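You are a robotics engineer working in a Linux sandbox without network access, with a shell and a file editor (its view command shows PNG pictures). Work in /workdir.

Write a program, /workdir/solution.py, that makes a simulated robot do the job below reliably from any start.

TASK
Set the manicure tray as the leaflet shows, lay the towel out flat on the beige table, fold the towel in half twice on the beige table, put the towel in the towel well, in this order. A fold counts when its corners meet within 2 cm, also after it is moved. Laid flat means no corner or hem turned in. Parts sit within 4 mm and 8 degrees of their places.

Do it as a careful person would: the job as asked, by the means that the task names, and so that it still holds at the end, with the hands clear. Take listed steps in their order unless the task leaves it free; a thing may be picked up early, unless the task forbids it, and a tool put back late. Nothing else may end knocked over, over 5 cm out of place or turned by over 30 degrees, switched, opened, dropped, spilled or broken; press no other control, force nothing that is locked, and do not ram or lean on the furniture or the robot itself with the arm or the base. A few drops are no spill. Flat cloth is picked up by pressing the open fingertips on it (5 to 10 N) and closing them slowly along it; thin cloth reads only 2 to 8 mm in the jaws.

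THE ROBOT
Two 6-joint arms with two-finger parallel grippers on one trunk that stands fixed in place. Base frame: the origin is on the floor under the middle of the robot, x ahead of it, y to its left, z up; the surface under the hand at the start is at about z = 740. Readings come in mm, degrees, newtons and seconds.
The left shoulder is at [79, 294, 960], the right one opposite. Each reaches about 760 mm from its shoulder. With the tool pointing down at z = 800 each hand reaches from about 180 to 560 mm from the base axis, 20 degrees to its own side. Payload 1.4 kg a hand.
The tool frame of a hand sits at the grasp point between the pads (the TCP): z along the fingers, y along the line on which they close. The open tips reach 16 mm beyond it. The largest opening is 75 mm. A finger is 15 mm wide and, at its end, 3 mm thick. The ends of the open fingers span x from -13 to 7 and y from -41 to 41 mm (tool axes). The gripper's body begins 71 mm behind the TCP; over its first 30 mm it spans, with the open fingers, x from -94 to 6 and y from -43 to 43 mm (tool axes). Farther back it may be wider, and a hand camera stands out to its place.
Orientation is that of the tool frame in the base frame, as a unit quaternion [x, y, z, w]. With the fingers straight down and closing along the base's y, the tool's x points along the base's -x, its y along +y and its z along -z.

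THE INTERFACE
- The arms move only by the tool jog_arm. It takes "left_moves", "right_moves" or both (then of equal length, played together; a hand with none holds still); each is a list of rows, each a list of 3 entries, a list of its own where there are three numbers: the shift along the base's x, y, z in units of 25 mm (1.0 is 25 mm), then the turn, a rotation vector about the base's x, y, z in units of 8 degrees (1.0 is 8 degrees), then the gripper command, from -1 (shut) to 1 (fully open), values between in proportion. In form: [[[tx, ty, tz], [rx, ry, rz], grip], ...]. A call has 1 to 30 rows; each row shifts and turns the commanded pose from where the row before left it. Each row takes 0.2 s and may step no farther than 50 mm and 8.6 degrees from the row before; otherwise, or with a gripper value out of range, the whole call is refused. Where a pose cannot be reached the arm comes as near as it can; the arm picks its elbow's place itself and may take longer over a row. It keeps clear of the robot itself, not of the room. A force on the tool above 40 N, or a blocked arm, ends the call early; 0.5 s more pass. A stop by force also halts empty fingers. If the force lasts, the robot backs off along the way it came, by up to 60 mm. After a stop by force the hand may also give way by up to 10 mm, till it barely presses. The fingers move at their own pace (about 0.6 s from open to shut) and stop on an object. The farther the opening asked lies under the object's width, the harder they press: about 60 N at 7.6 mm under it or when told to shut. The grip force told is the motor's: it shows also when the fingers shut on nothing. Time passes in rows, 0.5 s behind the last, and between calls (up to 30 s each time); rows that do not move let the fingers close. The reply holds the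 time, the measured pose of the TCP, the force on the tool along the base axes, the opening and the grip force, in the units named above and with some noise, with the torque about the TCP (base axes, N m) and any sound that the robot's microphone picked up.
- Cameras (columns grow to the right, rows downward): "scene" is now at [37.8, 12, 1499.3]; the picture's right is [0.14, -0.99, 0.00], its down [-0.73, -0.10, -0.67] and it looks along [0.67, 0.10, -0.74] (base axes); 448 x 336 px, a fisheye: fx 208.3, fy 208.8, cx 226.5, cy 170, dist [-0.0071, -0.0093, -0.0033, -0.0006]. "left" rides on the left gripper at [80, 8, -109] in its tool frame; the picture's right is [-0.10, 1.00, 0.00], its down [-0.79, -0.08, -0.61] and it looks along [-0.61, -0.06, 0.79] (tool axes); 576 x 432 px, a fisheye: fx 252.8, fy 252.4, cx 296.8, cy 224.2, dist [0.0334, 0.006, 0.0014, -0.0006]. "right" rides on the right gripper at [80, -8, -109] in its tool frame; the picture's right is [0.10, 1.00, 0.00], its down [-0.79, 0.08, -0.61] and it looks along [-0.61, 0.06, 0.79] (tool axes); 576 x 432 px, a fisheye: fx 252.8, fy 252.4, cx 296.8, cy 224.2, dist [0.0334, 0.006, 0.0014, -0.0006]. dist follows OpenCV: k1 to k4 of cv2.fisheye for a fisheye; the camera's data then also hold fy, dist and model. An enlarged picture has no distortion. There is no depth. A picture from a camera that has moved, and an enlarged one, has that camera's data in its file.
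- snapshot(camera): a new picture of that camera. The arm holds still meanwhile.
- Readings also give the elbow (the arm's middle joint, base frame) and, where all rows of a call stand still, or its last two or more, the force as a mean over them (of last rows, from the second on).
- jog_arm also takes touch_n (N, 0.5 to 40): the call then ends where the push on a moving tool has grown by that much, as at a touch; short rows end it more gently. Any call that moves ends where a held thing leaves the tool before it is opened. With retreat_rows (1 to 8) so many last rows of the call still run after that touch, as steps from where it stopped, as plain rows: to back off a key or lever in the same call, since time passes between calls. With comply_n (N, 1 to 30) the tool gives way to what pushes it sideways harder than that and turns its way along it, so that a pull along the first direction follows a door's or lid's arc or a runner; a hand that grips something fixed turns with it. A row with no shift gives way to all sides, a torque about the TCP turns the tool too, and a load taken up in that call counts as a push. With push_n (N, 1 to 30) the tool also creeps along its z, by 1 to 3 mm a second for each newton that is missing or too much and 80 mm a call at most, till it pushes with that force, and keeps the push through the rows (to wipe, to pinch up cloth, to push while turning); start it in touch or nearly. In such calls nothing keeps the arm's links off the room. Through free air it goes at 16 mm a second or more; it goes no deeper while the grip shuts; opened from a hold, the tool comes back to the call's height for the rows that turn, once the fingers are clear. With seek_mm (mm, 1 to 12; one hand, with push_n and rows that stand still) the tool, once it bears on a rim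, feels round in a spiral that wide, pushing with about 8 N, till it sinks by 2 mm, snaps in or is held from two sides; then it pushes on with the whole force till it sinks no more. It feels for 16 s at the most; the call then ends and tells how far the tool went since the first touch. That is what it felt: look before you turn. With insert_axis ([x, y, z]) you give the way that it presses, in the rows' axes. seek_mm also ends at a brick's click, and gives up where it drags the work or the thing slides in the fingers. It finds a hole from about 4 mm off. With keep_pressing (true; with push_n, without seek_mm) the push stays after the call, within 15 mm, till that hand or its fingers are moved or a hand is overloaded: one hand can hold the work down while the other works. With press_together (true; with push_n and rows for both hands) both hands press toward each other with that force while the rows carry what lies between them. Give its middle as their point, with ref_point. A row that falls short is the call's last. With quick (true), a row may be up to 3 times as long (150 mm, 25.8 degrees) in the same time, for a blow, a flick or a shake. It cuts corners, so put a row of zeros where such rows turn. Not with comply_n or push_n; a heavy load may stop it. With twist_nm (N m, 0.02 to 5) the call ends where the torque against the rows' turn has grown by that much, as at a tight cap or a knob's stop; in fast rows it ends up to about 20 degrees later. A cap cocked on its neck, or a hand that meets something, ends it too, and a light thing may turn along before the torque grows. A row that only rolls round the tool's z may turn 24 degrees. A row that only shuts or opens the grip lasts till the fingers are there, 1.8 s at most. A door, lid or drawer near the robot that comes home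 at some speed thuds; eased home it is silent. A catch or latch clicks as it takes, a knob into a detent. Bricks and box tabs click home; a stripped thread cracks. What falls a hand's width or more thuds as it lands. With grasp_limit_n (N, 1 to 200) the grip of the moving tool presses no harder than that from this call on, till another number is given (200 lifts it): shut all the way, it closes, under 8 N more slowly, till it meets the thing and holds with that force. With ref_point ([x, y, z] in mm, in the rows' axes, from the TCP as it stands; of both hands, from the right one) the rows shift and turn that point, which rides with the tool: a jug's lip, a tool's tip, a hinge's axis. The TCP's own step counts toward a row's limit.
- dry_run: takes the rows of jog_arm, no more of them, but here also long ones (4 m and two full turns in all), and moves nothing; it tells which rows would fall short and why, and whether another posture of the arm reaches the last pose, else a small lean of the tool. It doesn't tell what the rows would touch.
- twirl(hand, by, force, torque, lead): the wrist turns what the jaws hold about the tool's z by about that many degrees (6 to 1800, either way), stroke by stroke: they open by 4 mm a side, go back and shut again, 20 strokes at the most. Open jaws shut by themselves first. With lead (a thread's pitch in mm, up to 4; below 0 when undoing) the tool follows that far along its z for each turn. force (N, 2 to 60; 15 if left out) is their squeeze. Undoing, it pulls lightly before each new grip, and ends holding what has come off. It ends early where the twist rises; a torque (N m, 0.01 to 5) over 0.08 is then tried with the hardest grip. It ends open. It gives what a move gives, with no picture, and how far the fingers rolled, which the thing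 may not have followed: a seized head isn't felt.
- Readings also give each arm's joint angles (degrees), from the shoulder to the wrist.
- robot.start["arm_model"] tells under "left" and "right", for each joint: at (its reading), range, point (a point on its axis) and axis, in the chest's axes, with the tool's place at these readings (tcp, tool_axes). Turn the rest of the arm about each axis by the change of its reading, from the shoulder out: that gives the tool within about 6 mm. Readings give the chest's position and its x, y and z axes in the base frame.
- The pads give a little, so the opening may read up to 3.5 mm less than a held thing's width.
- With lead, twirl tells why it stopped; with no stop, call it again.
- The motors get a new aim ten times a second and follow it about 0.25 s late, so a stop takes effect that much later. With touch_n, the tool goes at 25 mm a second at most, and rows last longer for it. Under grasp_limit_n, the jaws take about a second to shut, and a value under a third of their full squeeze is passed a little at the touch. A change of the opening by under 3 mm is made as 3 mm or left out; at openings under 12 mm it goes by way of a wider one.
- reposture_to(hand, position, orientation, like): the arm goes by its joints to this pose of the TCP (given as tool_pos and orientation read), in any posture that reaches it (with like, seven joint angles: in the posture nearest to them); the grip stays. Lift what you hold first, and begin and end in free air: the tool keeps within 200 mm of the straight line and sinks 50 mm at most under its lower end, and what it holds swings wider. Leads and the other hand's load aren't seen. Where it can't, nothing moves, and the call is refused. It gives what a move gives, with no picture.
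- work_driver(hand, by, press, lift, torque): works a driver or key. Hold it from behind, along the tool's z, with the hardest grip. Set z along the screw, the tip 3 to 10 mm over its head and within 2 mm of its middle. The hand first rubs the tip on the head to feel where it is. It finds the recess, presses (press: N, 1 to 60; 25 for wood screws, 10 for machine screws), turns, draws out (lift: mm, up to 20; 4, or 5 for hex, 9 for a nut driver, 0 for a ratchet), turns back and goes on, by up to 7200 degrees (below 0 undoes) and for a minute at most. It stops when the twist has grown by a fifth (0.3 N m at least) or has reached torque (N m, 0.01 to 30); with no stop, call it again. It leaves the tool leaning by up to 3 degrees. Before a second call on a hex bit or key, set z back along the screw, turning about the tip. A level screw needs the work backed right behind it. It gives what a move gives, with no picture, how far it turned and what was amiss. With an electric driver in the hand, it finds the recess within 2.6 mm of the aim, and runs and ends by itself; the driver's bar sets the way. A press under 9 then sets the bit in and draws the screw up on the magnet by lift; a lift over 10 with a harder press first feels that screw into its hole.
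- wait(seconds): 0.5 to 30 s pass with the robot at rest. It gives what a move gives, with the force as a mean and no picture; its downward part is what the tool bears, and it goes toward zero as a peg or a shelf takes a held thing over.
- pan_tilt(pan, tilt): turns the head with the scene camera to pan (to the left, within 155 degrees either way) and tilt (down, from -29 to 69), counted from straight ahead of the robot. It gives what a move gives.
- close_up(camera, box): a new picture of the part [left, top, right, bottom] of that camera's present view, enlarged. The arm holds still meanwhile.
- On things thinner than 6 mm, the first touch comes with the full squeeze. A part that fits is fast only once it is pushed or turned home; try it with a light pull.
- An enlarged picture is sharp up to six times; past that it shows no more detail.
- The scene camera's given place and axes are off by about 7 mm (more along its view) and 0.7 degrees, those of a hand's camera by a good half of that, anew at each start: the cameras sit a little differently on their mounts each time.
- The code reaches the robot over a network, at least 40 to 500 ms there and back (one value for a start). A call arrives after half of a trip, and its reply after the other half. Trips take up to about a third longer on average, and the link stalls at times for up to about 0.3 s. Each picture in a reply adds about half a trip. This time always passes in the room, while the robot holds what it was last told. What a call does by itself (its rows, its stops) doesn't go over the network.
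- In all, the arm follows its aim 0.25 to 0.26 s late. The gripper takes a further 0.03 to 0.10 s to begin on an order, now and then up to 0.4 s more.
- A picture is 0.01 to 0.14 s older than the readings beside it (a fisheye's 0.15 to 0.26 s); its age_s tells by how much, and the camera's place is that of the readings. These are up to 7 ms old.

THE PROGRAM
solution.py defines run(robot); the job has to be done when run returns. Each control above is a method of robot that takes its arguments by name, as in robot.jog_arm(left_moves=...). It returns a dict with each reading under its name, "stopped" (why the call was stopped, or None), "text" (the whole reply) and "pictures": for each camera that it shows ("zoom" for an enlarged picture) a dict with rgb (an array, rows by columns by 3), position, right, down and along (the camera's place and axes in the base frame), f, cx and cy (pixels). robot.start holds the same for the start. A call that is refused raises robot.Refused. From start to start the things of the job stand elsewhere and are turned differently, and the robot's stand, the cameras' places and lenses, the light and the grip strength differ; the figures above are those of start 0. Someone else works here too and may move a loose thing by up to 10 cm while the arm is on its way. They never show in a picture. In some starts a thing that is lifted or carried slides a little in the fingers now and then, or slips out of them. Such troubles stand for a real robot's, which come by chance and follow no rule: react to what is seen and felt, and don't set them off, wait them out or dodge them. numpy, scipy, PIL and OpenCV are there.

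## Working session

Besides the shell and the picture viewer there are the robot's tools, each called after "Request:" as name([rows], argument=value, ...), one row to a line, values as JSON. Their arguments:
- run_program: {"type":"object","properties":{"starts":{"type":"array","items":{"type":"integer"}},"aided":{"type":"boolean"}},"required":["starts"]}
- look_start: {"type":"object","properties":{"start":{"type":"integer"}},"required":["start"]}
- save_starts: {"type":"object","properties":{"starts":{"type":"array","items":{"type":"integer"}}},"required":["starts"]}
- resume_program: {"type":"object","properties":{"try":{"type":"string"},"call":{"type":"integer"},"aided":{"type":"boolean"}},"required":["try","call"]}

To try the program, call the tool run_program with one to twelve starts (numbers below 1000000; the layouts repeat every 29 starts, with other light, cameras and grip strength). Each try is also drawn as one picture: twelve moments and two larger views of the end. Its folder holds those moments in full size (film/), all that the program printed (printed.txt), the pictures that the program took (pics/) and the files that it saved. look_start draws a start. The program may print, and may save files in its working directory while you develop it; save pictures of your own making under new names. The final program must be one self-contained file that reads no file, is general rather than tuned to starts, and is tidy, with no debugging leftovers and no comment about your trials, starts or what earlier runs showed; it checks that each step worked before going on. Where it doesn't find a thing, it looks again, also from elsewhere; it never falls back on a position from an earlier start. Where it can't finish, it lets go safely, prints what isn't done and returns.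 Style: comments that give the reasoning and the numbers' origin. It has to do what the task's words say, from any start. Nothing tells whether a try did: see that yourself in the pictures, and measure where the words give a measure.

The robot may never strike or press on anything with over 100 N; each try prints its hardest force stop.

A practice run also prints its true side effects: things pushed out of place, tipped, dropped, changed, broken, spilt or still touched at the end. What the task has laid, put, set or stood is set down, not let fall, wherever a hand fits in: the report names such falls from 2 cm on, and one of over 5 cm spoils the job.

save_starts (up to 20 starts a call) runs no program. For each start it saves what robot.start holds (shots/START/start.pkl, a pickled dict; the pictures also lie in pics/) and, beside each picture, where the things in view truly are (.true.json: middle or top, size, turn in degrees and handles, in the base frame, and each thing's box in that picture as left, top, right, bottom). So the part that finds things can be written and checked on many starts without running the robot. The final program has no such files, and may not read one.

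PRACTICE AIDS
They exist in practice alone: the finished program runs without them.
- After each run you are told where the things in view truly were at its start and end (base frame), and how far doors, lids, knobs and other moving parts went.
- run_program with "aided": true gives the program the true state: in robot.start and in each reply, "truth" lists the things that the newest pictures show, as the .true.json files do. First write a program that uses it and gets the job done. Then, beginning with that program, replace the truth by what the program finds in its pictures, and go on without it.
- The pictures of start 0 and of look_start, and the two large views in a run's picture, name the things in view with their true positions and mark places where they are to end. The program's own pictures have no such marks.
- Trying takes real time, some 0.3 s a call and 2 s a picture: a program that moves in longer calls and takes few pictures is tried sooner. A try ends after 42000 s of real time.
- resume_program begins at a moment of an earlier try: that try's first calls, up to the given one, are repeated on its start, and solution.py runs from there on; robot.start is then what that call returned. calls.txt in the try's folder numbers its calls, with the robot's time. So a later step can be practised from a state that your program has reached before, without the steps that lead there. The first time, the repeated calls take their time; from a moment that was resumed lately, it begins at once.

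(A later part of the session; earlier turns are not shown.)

```bash
cd /workdir && cat src/o_fold.py
```

```text
# Length and width of the towel folded once and twice, with the layers' thickness and the tubes at the creases.
FOLDED = {1: (175.0, 270.0), 2: (182.0, 142.0)}
# In the second fold the inner layer needs 22 mm less cloth: half a turn round a layer and the air beside it.
# So that this does not add up at one corner, the first fold lays its hem half of that toward the side that stays.
SHIFT = 11.0
EDGE_DEPTH = 44.0                               # the second fold pins both layers this far from their edge
PILE_DEPTH = 58.0                               # four layers need this much to buckle up between the fingers
# The way down into the well, back from its end and up, in lengths of what hangs from the hand.
LANDING = (1.11, 1.45), (1.11, 1.04), (0.87, 0.8), (0.47, 0.4), (0, 0)
MOST_STEPS = 80                                 # five steps do it if all goes well


class Folding:
    """Folds the flat towel twice and puts it in the well.

    Each flap is let go a little above the layer under it: there the pinched loop springs
    open freely, while on the cloth it would stay as a wave or drag that layer along."""

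    def __init__(self, setting):
        self.setting, self.rig, self.towel = setting, setting.rig, Towel(setting.rig)
        self.hands, self.arm = self.towel.hands, self.towel.left
        self.folds, self.redone, self.aim, self.heading, self.true, self.opened = 0, 0, SHIFT, 0.0, False, False
        self.tray = self.well = self.to_holes = self.side = self.site = self.far_edge = None

    def follow_tray(self):
        """Looks whether the tray is still in its place, and lays the work out anew if it is not."""
        self.rig.rest_both()
        with contextlib.suppress(Trouble):
            self.setting.follow_tray()
        if self.tray is None or np.abs(wrap(self.rig.tray - self.tray)).max() > 8:
            self.tray, self.towel.site = self.rig.tray, self.towel.choose_site()
            self.side, self.site = self.choose_site()
        R, p = tray_pose(self.rig.tray)
        self.well, self.to_holes = (p + R @ at(WELL_CENTRE, 0))[:2], R[:2, 1]

    def edge_hold(self, side, middle, ahead, length, width):
        """Where the second fold takes the left edge (side 1) or the right one: both layers, near its middle."""
        outward = side * left_of(ahead)
        return middle + (70 - length / 2) * ahead + (width / 2 - EDGE_DEPTH) * outward, -outward, EDGE_DEPTH + 14, 2, 10

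    def choose_site(self):
        """The side at which the second fold starts, and a site with room for that even if the towel lands 12 mm off."""
        best = np.inf, 1, self.towel.site
        for cost, site in sites(self.rig, 210):
            for side in (1, -1):
                total = cost + 0.5 * max(290 - site.origin[0], 0)
                for off in (12, 0):
                    ways = total < best[0] and self.hands.pinches(self.arm, *self.edge_hold(side, site.at(100, 130 + side * off), site.ahead, 172, 266))
                    total += 0.12 * ways[0].cost if ways else 50 if off else np.inf
                best = min(best, (total, side, site), key=lambda choice: choice[0])
        return best[1:]

    def count_folds(self, outline):
        """Only a towel that has been laid flat and folded counts; a heap may have the same outline."""
        sizes = outline.rectangle()[2]
        like = [times for times, size in FOLDED.items() if np.abs(sizes - size).max() < 24 and outline.area > 0.8 * sizes.prod()]
        return like[0] if like and self.folds else 0

    def near_corner(self, outline, side):
        """The folded towel's near left corner (side 1) or its near right one, and the ways ahead and outward there."""
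        middle, ahead, (length, width) = outline.rectangle()
        return middle - length / 2 * ahead + width / 2 * side * left_of(ahead), ahead, side * left_of(ahead)

    def first_fold_error(self, outline):
        """By how many mm the upper hem is shifted too far, from the towel's width and from the strip that it bares.

        Flush layers look 260 mm wide, and 3.5 mm more if the upper one stands out on the left, away from the head."""
        stands_out = 1.2 * (outline.sides()[2][1] - 261.7 + 1.7 * self.side)
        return (stands_out + self.towel.set_back(outline, *self.near_corner(outline, self.side)) + 2) / 2 - SHIFT

    def second_fold_gap(self, outline):
        """About how far apart the four corners lie, by the top layer's two edges and by how far the flap has overshot."""
        corner, ahead, outward = self.near_corner(outline, -self.side)
        edges = self.towel.set_back(outline, corner, ahead, outward), self.towel.set_back(outline, corner, -outward, -ahead) - 1
        # Layers that lie askew also show in the outline: it fills 93 in 100 of its rectangle if true, and 90 at a gap of 20 mm.
        gaps = [np.linalg.norm(np.maximum(edges, 0)) - 0.5, 200 * (1 - outline.area / outline.rectangle()[2].prod())]
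        if self.far_edge is not None:
            # The pinch draws the whole towel 6 mm its way, and that edge stood out by half the shift before.
            gaps.append((outline.points[outline.nearest(self.far_edge + 10 * outward)] - self.far_edge) @ outward + 6 + SHIFT / 2)
        return max(gaps)

    def is_true(self, outline):
        """Whether the corners meet with a margin for the next move. Each fold that is made anew is judged more mildly."""
        if np.abs(outline.rectangle()[2] - FOLDED[self.folds]).max() > 14:
            return False
        if self.folds == 2:
            return self.second_fold_gap(outline) < min(18 + self.hands.on_tray + 0.4 * self.redone, 20)
        error = self.first_fold_error(outline)
        if abs(error) < 5.8 + 0.6 * self.redone:
            return True
        # About half of such an error comes from the arms' postures, and would come again.
        self.aim = np.clip(self.aim - error / 2, SHIFT - 5, SHIFT + 5)
        return False

    def unfolding(self, outline):
        """The step that opens the towel by its top layer alone, and with what; None if the hands cannot get at that.

        A loose layer is 6 mm thick, and the outer finger keeps some mm clear of those that are to stay."""
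        corner, ahead, outward = self.near_corner(outline, -self.side)
        holds = [[(mm, corner + (DEPTH + 5) * ahead - across * outward, ahead, DEPTH + 19, 2 * self.folds, 30)
                  for mm in (18, 32, 48) for across in [abs(end - mm) + 4 + 12 * (self.folds == 2)]] for end in (0, TOWEL_SHORT - 4)]
        if self.folds == 2:
            holds = [hold[1:] for hold in holds[0] if self.hands.pinches(self.arm, *hold[1:])]
            return holds and (self.towel.draw_corner, (holds[0], 24.0))
        hem = Hem(outline.end(left_of(ahead) - ahead), outline.end(-left_of(ahead) - ahead))
        hem.ends, hem.skim = holds[::self.side], 10.5
        return self.towel.plan_hem(hem) and (self.towel.lay_flat, (hem,))

    def in_well(self, outline):
        """Whether the outline passes the well's rim by under 12 mm. At the rim's height it is a fortieth nearer to the head."""
        points = outline.points - (outline.points - HEAD) / 40 - self.well
        return (np.abs(points @ np.c_[left_of(self.to_holes), self.to_holes]) < WELL_HALF + 12).all()

    def first_fold(self, hem):
        """Hangs the towel from its near hem, lays its lower half down, and brings the held hem back to the free one."""
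        towel, site = self.towel, self.site
        towel.take_hem(hem)
        towel.carry_hem(hem, [(40, HANG + 45), (-10, HANG + 45)], 24, still=4, site=site)
        # The way goes a little too far at first, so that the free hem is drawn out flat.
        towel.carry_hem(hem, [(0, HANG + 10), (70, HANG - 10), (140, HANG - 55), (225, 122), (205, 132)], 14, 1, site=site)
        # The left upper arm may hide the free hem's left corner, so the hem is followed from the right one.
        outline = towel.see()
        corner = outline.end(-site.ahead - site.left)
        side = outline.stretch(corner.index - 220, corner.index - 15)
        across = unit(side[:60].mean(0) - side[-60:].mean(0))
        if not corner.crisp or np.ptp(side @ left_of(across)) > 9 or across @ site.left < 0.95:
            towel.lay_down(hem, HANG)
            raise Trouble("the free hem has not come down flat")
        # Pinched corners land 6 mm to the left of where they are aimed.
        landed = Site(side.mean(0) + ((corner.xy - side.mean(0)) @ across - 6 - self.aim * self.side) * across, -left_of(across))
        self.folds = 1
        # A taut hem would make the corners jump as they are let go.
        hem.across[towel.left] -= TAUT
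        towel.carry_hem(hem, [(166, 130), (104, 86), (DEPTH - 1, DROP)], 10, 1, site=landed)
        self.hands.settle()
        self.hands.let_go({arm: -landed.ahead for arm in hem.holds})

    def second_fold(self, outline):
        """Takes both layers at a side edge, near their corners, and lays them over on the other edge."""
        middle, ahead, (length, width) = outline.sides()
        hold = self.edge_hold(self.side, middle, ahead, length, width)
        outward, reach = -hold[1], width / 2 - EDGE_DEPTH
        near = hold[0] - reach * outward
        self.hands.take(self.arm, *hold, check=self.towel.still_there)
        self.far_edge = outline.points[outline.nearest(middle + (22 - length / 2) * ahead - width / 2 * outward)]
        # The inner layers stand out, and seen from the head, more so on the left; the outer one is aimed short of them.
        short = 13.5 - 2.5 * self.side
        # Up and down at about 45 degrees the flap hangs slack and pulls at nothing.
        way = [(0.8 * reach, 30), (0, reach + 14), (short - 6 - 0.55 * reach, 0.45 * reach + 30), (short - reach, 44)]
        self.hands.carry({self.arm: [at(near + s * outward + 2 * ahead, TABLE_Z + z) for s, z in way]}, 10, {self.arm: -outward}, 2)
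        self.hands.settle()
        self.hands.let_go({self.arm: -outward})

    def put_in_well(self, outline):
        """Carries the towel by its four hems, which keeps them in place, and lets its far end come down first and trail."""
        arm, hands, floor = self.arm, self.hands, TABLE_Z + TRAY_FLOOR
        middle, ahead, (length, _) = outline.rectangle()
        lever, hang, landings = length / 2 - PILE_DEPTH, length - PILE_DEPTH, []
        hold = middle - lever * ahead, ahead, PILE_DEPTH + 15, 4.7, 10
        for lead in (left_of(self.to_holes), -left_of(self.to_holes)):
            way = [at(self.well + (lever - back * hang) * lead, floor + up * hang + 36) for back, up in LANDING]
            end = max(way[1:], key=lambda point: np.linalg.norm(point[:2] - LEFT_SHOULDER)), -lead
            landings.append((min((pinch.cost for pinch in hands.pinches(arm, *hold, end)), default=np.inf), way, end))
        landings.sort(key=lambda landing: landing[0])
        hands.take(arm, *hold, landings[0][2], check=self.towel.still_there)
        over = hold[0] + 0.6 * hang * ahead
        hands.carry({arm: [at(hold[0] + 10 * ahead, TABLE_Z + 50), at(over, TABLE_Z + hang + 15), at(over, TABLE_Z + hang + 90)]}, 14, {arm: ahead}, 2)
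        for _, way, (_, inward) in landings:
            with contextlib.suppress(NoWay):
                hands.carry({arm: way[:1]}, 14, {arm: inward}, 2)
                hands.carry({arm: way[1:]}, 12, {arm: inward}, 2, exact=True)
                self.heading = direction(inward)
                return hands.let_go({arm: -inward})
        hands.carry({arm: [at(over, TABLE_Z + hang + 50), at(hold[0] - 20 * ahead, TABLE_Z + 36)]}, 12, {arm: ahead}, 2)
        hands.let_go({arm: -ahead})
        raise Trouble("the hand finds no way into the well")

    def choose(self, outline, done):
        """The next step, and with what; None once the towel is to stay in the well."""
        towel = self.towel
        on_tray = self.hands.on_tray = bool(self.rig.room.floor(outline.middle, 0.0) > TABLE_Z)
        outline.heading = self.heading * on_tray
        opening = self.folds > 0 and done[-1] in (towel.lay_flat, towel.draw_corner)
        folded, self.folds = self.folds > 0 and not opening, self.count_folds(outline)
        # A towel that still looks folded after it was opened has a corner caught underneath.
        self.opened = self.folds > 0 and (opening or self.opened)
        if self.folds:
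            stuck = self.opened or done[-4:] == [None] * 4 or (on_tray and not self.in_well(outline))
            self.true = not self.opened and self.is_true(outline)
            back = (stuck or not self.true) and done[-6:] != [None] * 6 and self.unfolding(outline)
            # Folding anew takes up to 25 steps.
            if self.in_well(outline) and (not back or len(done) > MOST_STEPS - 25):
                return None
            self.far_edge, self.redone = None, self.redone + bool(back)
            if back:
                return back
            if not stuck:
                return self.second_fold if self.folds == 1 else self.put_in_well, (outline,)
        step, arguments = towel.next_step(outline, done, folded or self.opened or on_tray)
        if step == towel.lay_flat and towel.is_flat(outline) and towel.plan_hem(*arguments, self.site):
            return self.first_fold, arguments
        return step, arguments

    def finish(self):
        """Looks, and takes the step that what it sees calls for, till the towel is in the well.

        Tells whether its corners are seen to meet there."""
        towel, done = self.towel, []
        while len(done) < MOST_STEPS and done[-14:] != [None] * 14:
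            try:
                self.follow_tray()
                choice = self.choose(towel.look(), done)
                if not choice:
                    return self.true
                step, arguments = choice
                step(*arguments)
                done.append(step)
            except Trouble as trouble:
                print("Towel:", trouble)
                done.append(None)
                with contextlib.suppress(Trouble):
                    towel.put_down()
            if self.hands.held:
                raise Trouble("the towel cannot be laid down again")
        raise Trouble("the towel would not lie flat and fold")
```

```bash
cd /workdir && cat src/m_cloth.py; cat src/z_main.py; grep -n "own_rays" -r src tools | head
```

```text
CLOTH_Z = TABLE_Z + 4.0                         # the top of one layer
LAYER = 3.0                                     # one layer's thickness under a finger
# Let go from this height, a pinched loop springs open; on the table it would stay as a wave or roll under.
DROP = 34.0


class Pinch:
    """Where the hand stands as it closes on cloth.

    On a heap (no layers given) both fingers close on xy. At a hem the inner finger
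    pins the layers at xy while the outer one sweeps along the table and pushes them up.
    If that one skims so many mm over the table, the layers under it stay where they are."""

    def __init__(self, xy, floor, inward, yaw, pitch, opening, layers, skim):
        self.xy, self.floor, self.inward, self.opening, self.layers, self.skim = np.array(xy[:2]), floor, inward, opening, layers, skim
        self.yaw, self.pitch, self.R, self.edge = yaw, pitch, tool_R(yaw, pitch), np.clip(0.6 * pitch - 3, -9, 6)
        self.hold = np.array([self.edge, 0.0, 13.0])        # where the cloth leaves the fingers (tool axes)
        self.cost = self.askew = 0.0

    def pose(self, width):
        # The hand leans so that both fingers bear, till the cloth has buckled up between them.
        width = max(width, 5.0 + 2 * LAYER * self.layers)
        turn = rot(np.cross(self.inward, UP) * math.asin((LAYER * self.layers - self.skim) / max(width, 0.6 * self.opening)))
        middle = at(self.xy, self.floor + LAYER * max(self.layers, 1)) - turn @ self.inward * width / 2 * (self.layers > 0)
        return middle - turn @ self.R @ [self.edge, 0, TIP], turn @ self.R

    def hover(self):
        p, R = self.pose(self.opening)
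        return p + 45 * UP, R

    def turned(self, inward):
        """The tool's axes once the cloth is turned, lying level, to run along inward."""
        return rz(direction(inward) - direction(self.inward) + self.askew) @ self.R

    def closing(self, inward):
        return direction(self.turned(inward)[:, 1])


class Postures:
    """Ways for an arm to hold cloth at about one point, with their costs."""

    def __init__(self, points, axes, joints, gaps, cost=None, shapes=None):
        self.points, self.axes, self.joints, self.gaps, self.cost, self.shapes = points, axes, joints, gaps, cost, shapes


class Carriage:
    """The postures in which an arm can hold cloth along a way, and the best run through them."""

    PITCH, ROLL, SPIN = combinations([-20, -10, 0, 12, 25, 38, 50, 62, 75, 90], [-40, -25, -12, 0, 12, 25, 40], range(-108, 109, 18))
    # Where the hand has no room, the cloth may be held this far off the way.
    DODGES = np.array([[0, 0, 0], [0, 15, 8], [0, -15, 0], [0, 0, 25], [-30, 10, 0], [0, 15, 45], [-60, 15, 10], [0, 0, 75]], float)

    LEANS = np.array([ry(a) @ rx(b) for a in (-30, -20, -10, 0, 10, 20, 30) for b in (-12, 0, 12)])

    def __init__(self, room, arm, pinch, points, inward, level):
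        self.layers = [Postures(points[:1], arm.pose()[1][None], arm.joints()[None], room.gaps_to_things(arm, [arm.joints()], 10.0)[0])]
        hold, wanted = pinch.hold, pinch.R if inward is None else pinch.turned(inward)
        for k, point in enumerate(points[1:], 1):
            R = np.vstack([tool_R(arm.heading(point), self.PITCH, self.ROLL) @ rz(self.SPIN), wanted @ self.LEANS])
            # Jaws that end turned against the cloth, or that slant it, leave it twisted.
            late = (k / (len(points) - 1)) ** 4
            slant, turn = np.degrees(np.arccos(np.clip(R[:, 2] @ wanted[2], -1, 1))), wrap(direction(R[..., 1]) - direction(wanted[:, 1]))
            awkward = (0, late, 1)[level] * 0.025 * slant ** 2 + (inward is not None) * late * (0.02 * turn ** 2 + 0.5 * (level > 0) * np.abs(turn))
            found = []
            for dodge in self.DODGES:
                joints = arm.inverse(point + dodge - R @ hold, R)
                # Only postures that the arm can get to from the last point are worth testing.
                some = (arm.margin(joints) > 3) & (spatial.distance.cdist(joints, self.layers[-1].joints, "chebyshev").min(1) < 45)
                if some.any():
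                    gaps, (centres, radii) = room.gaps_to_things(arm, joints[some], 10.0)
                    cost = awkward[some] + strain(arm, joints[some]) + nearness(gaps) + (0.4 + 0.6 * late) * np.linalg.norm(dodge)
                    best = np.argsort(cost)[:400]
                    found.append((np.tile(point + dodge, (len(best), 1)), R[some][best], joints[some][best], gaps[best],
                                  cost[best], centres[:, best].swapaxes(0, 1)))
                    if cost.min() < 25 + 0.7 * np.linalg.norm(dodge):
                        break
            if not found:
                raise NoWay("the cloth cannot be carried so far")
            *columns, centres = map(np.concatenate, zip(*found))
            self.layers.append(Postures(*columns, (centres.swapaxes(0, 1), radii)))
        self.keys = self.shapes = None

    def choose(self, others=None, caution=0.0):
        """Picks tool axes that change little and keep clear of the other arm's shapes."""
        best, backs = np.zeros(1), []
        for k, (last, layer) in enumerate(zip(self.layers, self.layers[1:])):
            turn = np.arccos(np.clip((layer.axes.reshape(-1, 9) @ last.axes.reshape(-1, 9).T - 1) / 2, -1, 1))
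            # The camera, 150 mm from the cloth, must not swing farther than there is room at both ends.
            swing = np.clip(150 * turn - np.clip(layer.gaps[:, None], 8, None) - np.clip(last.gaps, 8, None), 0, None)
            total = (best + 0.008 * np.degrees(turn) ** 2 + 0.05 * swing ** 2
                     + 0.002 * spatial.distance.cdist(layer.joints, last.joints, "sqeuclidean"))
            best = total.min(1) + layer.cost + (nearness(gaps_between(layer.shapes, others[k]) - caution) if others else 0)
            backs.append(total.argmin(1))
        k, self.keys, self.shapes = best.argmin(), [], []
        for layer, back in zip(self.layers[:0:-1], backs[::-1]):
            self.keys.insert(0, (layer.points[k], layer.axes[k]))
            self.shapes.insert(0, (layer.shapes[0][:, k], layer.shapes[1]))
            k = back[k]
        self.keys.insert(0, (self.layers[0].points[0], self.layers[0].axes[0]))


class ClothHands:
    """Pinching, carrying and letting go of cloth with one hand or both."""

    def __init__(self, rig):
        self.rig, self.room = rig, rig.room
        self.held = {}                          # the pinch of each arm that holds cloth
        self.ends = {}                          # the pose in which each arm's last way was to end
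        self.on_tray = False                    # whether the cloth lies on the tray, so that the tips must go there

    def pinches(self, arm, xy, inward, opening, layers=0, give=40, end=None, beside=(), skim=0.0):
        """The ways to pinch at xy, closing within give degrees of inward, the best first.

        With end, (place, inward), the wrist must also have room to turn the cloth that way;
        beside are the shapes of the other arm where that is to come."""
        # At the steepest pitches the hand's rail or camera would meet the well's rim.
        found, pitches = [], (-20, -10, 0, 10, 20, 30, 38) + (-30, 44, 49) * (not self.on_tray)
        for off, sense, pitch in zip(*combinations(range(-give, give + 1, 10), (-90, 90), pitches)):
            way, floors = rz(off) @ at(inward, 0), np.full(2, TABLE_Z)
            if self.on_tray:
                floors = self.room.floor(at(xy, 0) + np.outer([0, -1] if layers else [0.5, -0.5], way * opening), 10.0) - [0, skim]
            pinch = Pinch(xy, floors.max(), way, direction(way) + sense, pitch, opening, layers, skim)
            pinch.askew, pinch.cost = off, 16 * (off / max(give, 1)) ** 2 + 0.012 * pitch ** 2 * (1.5 if pitch < 0 else 1) + 3 * (pinch.floor - TABLE_Z)
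            if end:
                pinch.cost += min(0.1 * max(abs(wrap(pinch.closing(end[1]) - 90 - arm.heading(end[0]))) - 95, 0) ** 2, 120)
            found.append(pinch)
        costs = np.array([pinch.cost for pinch in found])
        for width, poses in ((opening, [p.hover() for p in found]), (opening, [p.pose(opening) for p in found]),
                             (10.0, [p.pose(10.0) for p in found])):
            joints = arm.inverse(*map(np.array, zip(*poses)))
            costs[arm.margin(joints) < 2] = np.inf
            some = costs < 300
            if some.any():
                gaps, shapes = self.room.gaps_to_things(arm, joints[some], width, ("tray",) * self.on_tray)
                for other in [self.room.other_arm(arm), *beside]:
                    gaps = np.minimum(gaps, gaps_between(shapes, other))
                costs[some] += (nearness(gaps) + strain(arm, joints[some])) / 3
        if end and layers and some.any():
            # A hand that has to slant to reach the end lets its corner fall some mm off, and a pile askew.
            R, holds = (np.array(column)[some] for column in zip(*[(pinch.turned(end[1]), pinch.hold) for pinch in found]))
            p = np.append(end[0], TABLE_Z + DROP)[:3] - np.einsum("kij,kj->ki", R, holds)
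            joints = arm.inverse(p, R)
            costs[some] += np.minimum(nearness(self.room.gaps_to_things(arm, joints, 10.0)[0]) + strain(arm, joints), 20)
            costs[some] += 0.1 * layers * np.linalg.norm(arm.forward(joints)[0] - p, axis=1)
        for pinch, cost in zip(found, costs):
            pinch.cost = cost
        return [found[k] for k in np.argsort(costs) if costs[k] < 300]

    def take(self, arm, xy, inward, opening, layers=0, give=40, end=None, beside=(), check=None, skim=0.0):
        """Pinches the cloth; jaws that stay empty try again, wider and deeper.

        A heap looks longer than it is by its height's shadow, so there they try nearer to the head."""
        for more in (0.0, 7.0, 14.0):
            deeper = xy + more * (inward if layers else -3 * unit(xy))
            ways = self.pinches(arm, deeper, inward, min(opening + more, 75.0), layers, give, end, beside, skim)
            for pinch in ways[:2] + ways[3::4][:4]:
                try:
                    down = [arm.inverse(*pinch.pose(mm)) for mm in (pinch.opening, 10.0)]
                    self.room.travel(arm, arm.inverse(*pinch.hover()), pinch.opening, then=down)
                    break
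                except NoWay:
                    continue
            else:
                raise Trouble("the %s hand cannot get at the cloth" % arm.hand)
            if check and not more:
                check()
            self.held[arm] = pinch
            width = self.pinch(arm, pinch)
            # One layer mostly reads 4 to 6 mm, and two read 7 or more.
            if EMPTY + 0.5 < width < (6.8 if skim and more < 14 else 12 + 2 * layers + 12 * self.on_tray):
                return pinch
            skim += 2.5 * np.sign(skim * (width - 5))
            self.let_go({arm: np.zeros(2)}, width + 30)
            if width > 12:
                # From a thick bunch the towel would stand out sideways and sweep over the tray.
                raise Trouble("the %s hand took a whole bunch" % arm.hand)
        raise Trouble("the %s hand got no cloth" % arm.hand)

    def pinch(self, arm, pinch):
        """Presses the open tips on the cloth and closes them slowly; returns what the jaws read."""
        p, R = pinch.pose(pinch.opening)
        # The hand comes to rest in free air; loose layers stand twice as high as pressed ones.
        above = p + max(12, 8 + LAYER * pinch.layers) * UP
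        arm.through([(above, R)], step=12.0)
        arm.settle(above, R, mm=1.5, tries=2)
        way = arm.commands(arm.solve(line([arm.pose(), (p, R)], 4.0)))
        push = arm.pressing([0, 0, -max(6.0, 3.5 + pinch.layers)])
        widths = list(np.arange(pinch.opening - 4, 4, -4.0)) + [0.0] * 3
        closing = arm.commands(arm.solve([pinch.pose(mm) for mm in widths]), arm.inverse(p, R))
        try:
            drive({arm: (way + [way[-1] + push * k for k in (0.5, 1, 1)] + [q + push for q in closing],
                         [grip_for(mm) for mm in [pinch.opening] * (3 + len(way)) + widths])}, grasp_limit_n=200)
        except Trouble:
            if arm.opening >= EMPTY:
                raise
        return arm.opening

    def holding(self, arm):
        p, R = arm.pose()
        return p + R @ self.held[arm].hold

    def plan_carry(self, ways, spacing, step, inward, level):
        """True joint angles for each row, {arm: joints}, that take the cloth along its ways."""
        points = {arm: np.vstack([self.holding(arm), way]) for arm, way in ways.items()}
        length = np.max([np.linalg.norm(np.diff(p, axis=0), axis=1) for p in points.values()], 0)
        marks = np.concatenate([[0.0]] + [k + np.linspace(0, 1, int(mm / spacing) + 2)[1:] for k, mm in enumerate(length)])
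        runs = {arm: Carriage(self.room, arm, self.held[arm], np.array([np.interp(marks, np.arange(len(p)), c) for c in p.T]).T,
                              inward and inward[arm], level) for arm, p in points.items()}
        first, second = list(runs.values())[0], list(runs.values())[-1]
        if first is second:
            first.choose([self.room.other_arm(*ways)] * len(marks), self.room.caution)
        else:
            # Each arm in turn makes the best of where the other has chosen to be.
            second.choose()
            for one, other in ((first, second), (second, first)) * 2:
                one.choose(other.shapes, self.room.caution)
        keys = {arm: run.keys for arm, run in runs.items()}
        rows = np.max([[max(mm / step, deg / 6.0, 0.5) for mm, deg in map(pose_gap, way[:-1], way[1:])] for way in keys.values()], 0)
        ends = np.r_[0, np.cumsum(rows)]
        # Speed rises over the first three rows and falls over the last three, so that the cloth swings little.
        count = int(ends[-1]) + 4
        speed = np.minimum(1, np.minimum(np.arange(count) + 1, count - np.arange(count)) / 4)
        times = np.interp(np.cumsum(speed) / speed.sum() * ends[-1], ends, np.arange(len(ends)))
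        poses = {arm: [between(way[k], way[k + 1], t - k) for t in times for k in [min(int(t), len(way) - 2)]] for arm, way in keys.items()}
        return {arm: arm.solve([(p - R @ self.held[arm].hold, R) for p, R in way]) for arm, way in poses.items()}

    def cleared(self, arm, joints):
        """The way, bent round what it would graze between its planned points; None if 40 mm do not suffice."""
        need = min(self.room.gaps_to_things(arm, [arm.joints()], 10.0)[0][0], 6.0) - 5

        def lacks(way):
            return np.maximum(need - self.room.gaps_to_things(arm, way, 10.0)[0], 0) + 100 * (arm.margin(way) < -2)

        joints = np.array(joints)
        for _ in range(5):
            if not lacks(joints).any():
                return list(joints)
            (p, R), bump = arm.forward(joints), np.exp(-((np.arange(len(joints)) - lacks(joints).argmax()) / 3.0) ** 2)
            joints = min((arm.inverse(p + np.outer(bump, d), R) for d in 10 * np.vstack([np.eye(3), -np.eye(3)])), key=lambda way: lacks(way).sum())
        return None

    def carry(self, ways, step=20.0, inward=None, level=0, still=2, exact=False):
        """Takes the held cloth through points, {arm: points}, the hands in step with each other.

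        With inward, {arm: direction}, the hands turn the cloth so; with level 1 it ends level, with 2 it stays so.
        With exact, nothing moves unless they can end within 18 mm and 15 degrees of what is asked."""
        for caution, spacing in ((0.0, 65.0), (10.0, 40.0), (24.0, 28.0)):
            with self.room.careful(caution):
                joints = self.plan_carry(ways, spacing, step, inward, level)
            joints = {arm: self.cleared(arm, way) for arm, way in joints.items()}
            if all(joints.values()) and allowed(joints):
                break
        else:
            raise NoWay("no clear way to carry the cloth")
        for arm, way in joints.items() if exact else ():
            (p, R), pinch = arm.forward(way[-1]), self.held[arm]
            if np.linalg.norm(p + R @ pinch.hold - ways[arm][-1]) > 18 or abs(wrap(direction(R[:, 1]) - pinch.closing(inward[arm]))) > 15:
                raise NoWay("the hand cannot bring the cloth there")
        commands = {arm: arm.commands(way) for arm, way in joints.items()}
        self.ends = {arm: arm.forward(way[-1]) for arm, way in joints.items()}
        drive({arm: (way + way[-1:] * still, [arm.grip] * (len(way) + still)) for arm, way in commands.items()})
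        if min(arm.opening for arm in ways) < EMPTY:
            raise Trouble("the cloth slipped out")

    def settle(self):
        """Makes up for what the hands have fallen short of the end of their last way."""
        for arm, pose in self.ends.items():
            arm.settle(*pose, mm=1.5, tries=2)

    def let_go(self, ways, opening=50.0, wipe=0.0):
        """Opens with the inner finger at rest, then wipes the hem outward and rises; {arm: outward}."""
        plans = {}
        for arm, outward in ways.items():
            p, R = arm.pose()
            out = at(outward, 0)
            spread = (opening - arm.opening) / 2 * abs(R[:, 1] @ out)
            offsets = [out * spread * t for t in (0.2, 0.5, 0.8, 1, 1)] + [out * (spread + wipe * t) + 8 * UP for t in (0, 0.33, 0.66, 1)]
            offsets += [offsets[-1] + mm * UP for mm in (10, 25, 45)]
            joints = [arm.joints()]
            least = min(self.room.gaps(arm, joints, opening)[0] - 1, 12.0)
            for d in offsets:
                # Where a thing or a joint's limit is in the way, the hand only rises.
                here = arm.forward(joints[-1])[0]
                for q in (arm.inverse(p + d, R), arm.inverse(at(here, p[2] + d[2]), R), joints[-1]):
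                    if arm.margin(q) > 0 and self.room.gaps(arm, [q], opening)[0] > least:
                        break
                joints.append(q)
            widths = arm.opening + (opening - arm.opening) * np.minimum(1, np.arange(1, len(joints)) / 3.5)
            plans[arm] = arm.commands(joints[1:]), [grip_for(mm) for mm in widths]
            self.held.pop(arm, None)
        drive(plans)


def run(robot):
    rig, undone = Rig(robot), ["setting the tray", "laying the towel flat, folding it and putting it in the well"]
    try:
        rig.calibrate()
        setting = Setting(rig)
        setting.set_all()
        if setting.held:
            raise Trouble("a part cannot be set down anywhere")
        setting.make_room()
        setting.stand_file_up()
        try:
            undone[1:] = [] if Folding(setting).finish() else ["bringing the towel's corners within 2 cm of each other"]
        except Trouble as trouble:
            print("Stopped:", trouble)
        # The work beside the tray may have shaken it, so the parts are looked at once more.
        upright = setting.stand_file_up()
        rig.rest_both()
        setting.check_set()
        undone[:1] = ["standing the %s in its hole" % name for name in ORDER if not setting.is_set(name) or (name == "file" and not upright)]
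    except (Trouble, robot.Refused) as trouble:
        print("Stopped:", trouble)
    with contextlib.suppress(Trouble, robot.Refused):
        rig.rest_both()
    print("Not done: %s." % "; ".join(undone) if undone else "Done.")
src/b_cam.py:30:    def own_rays(self, px):
```

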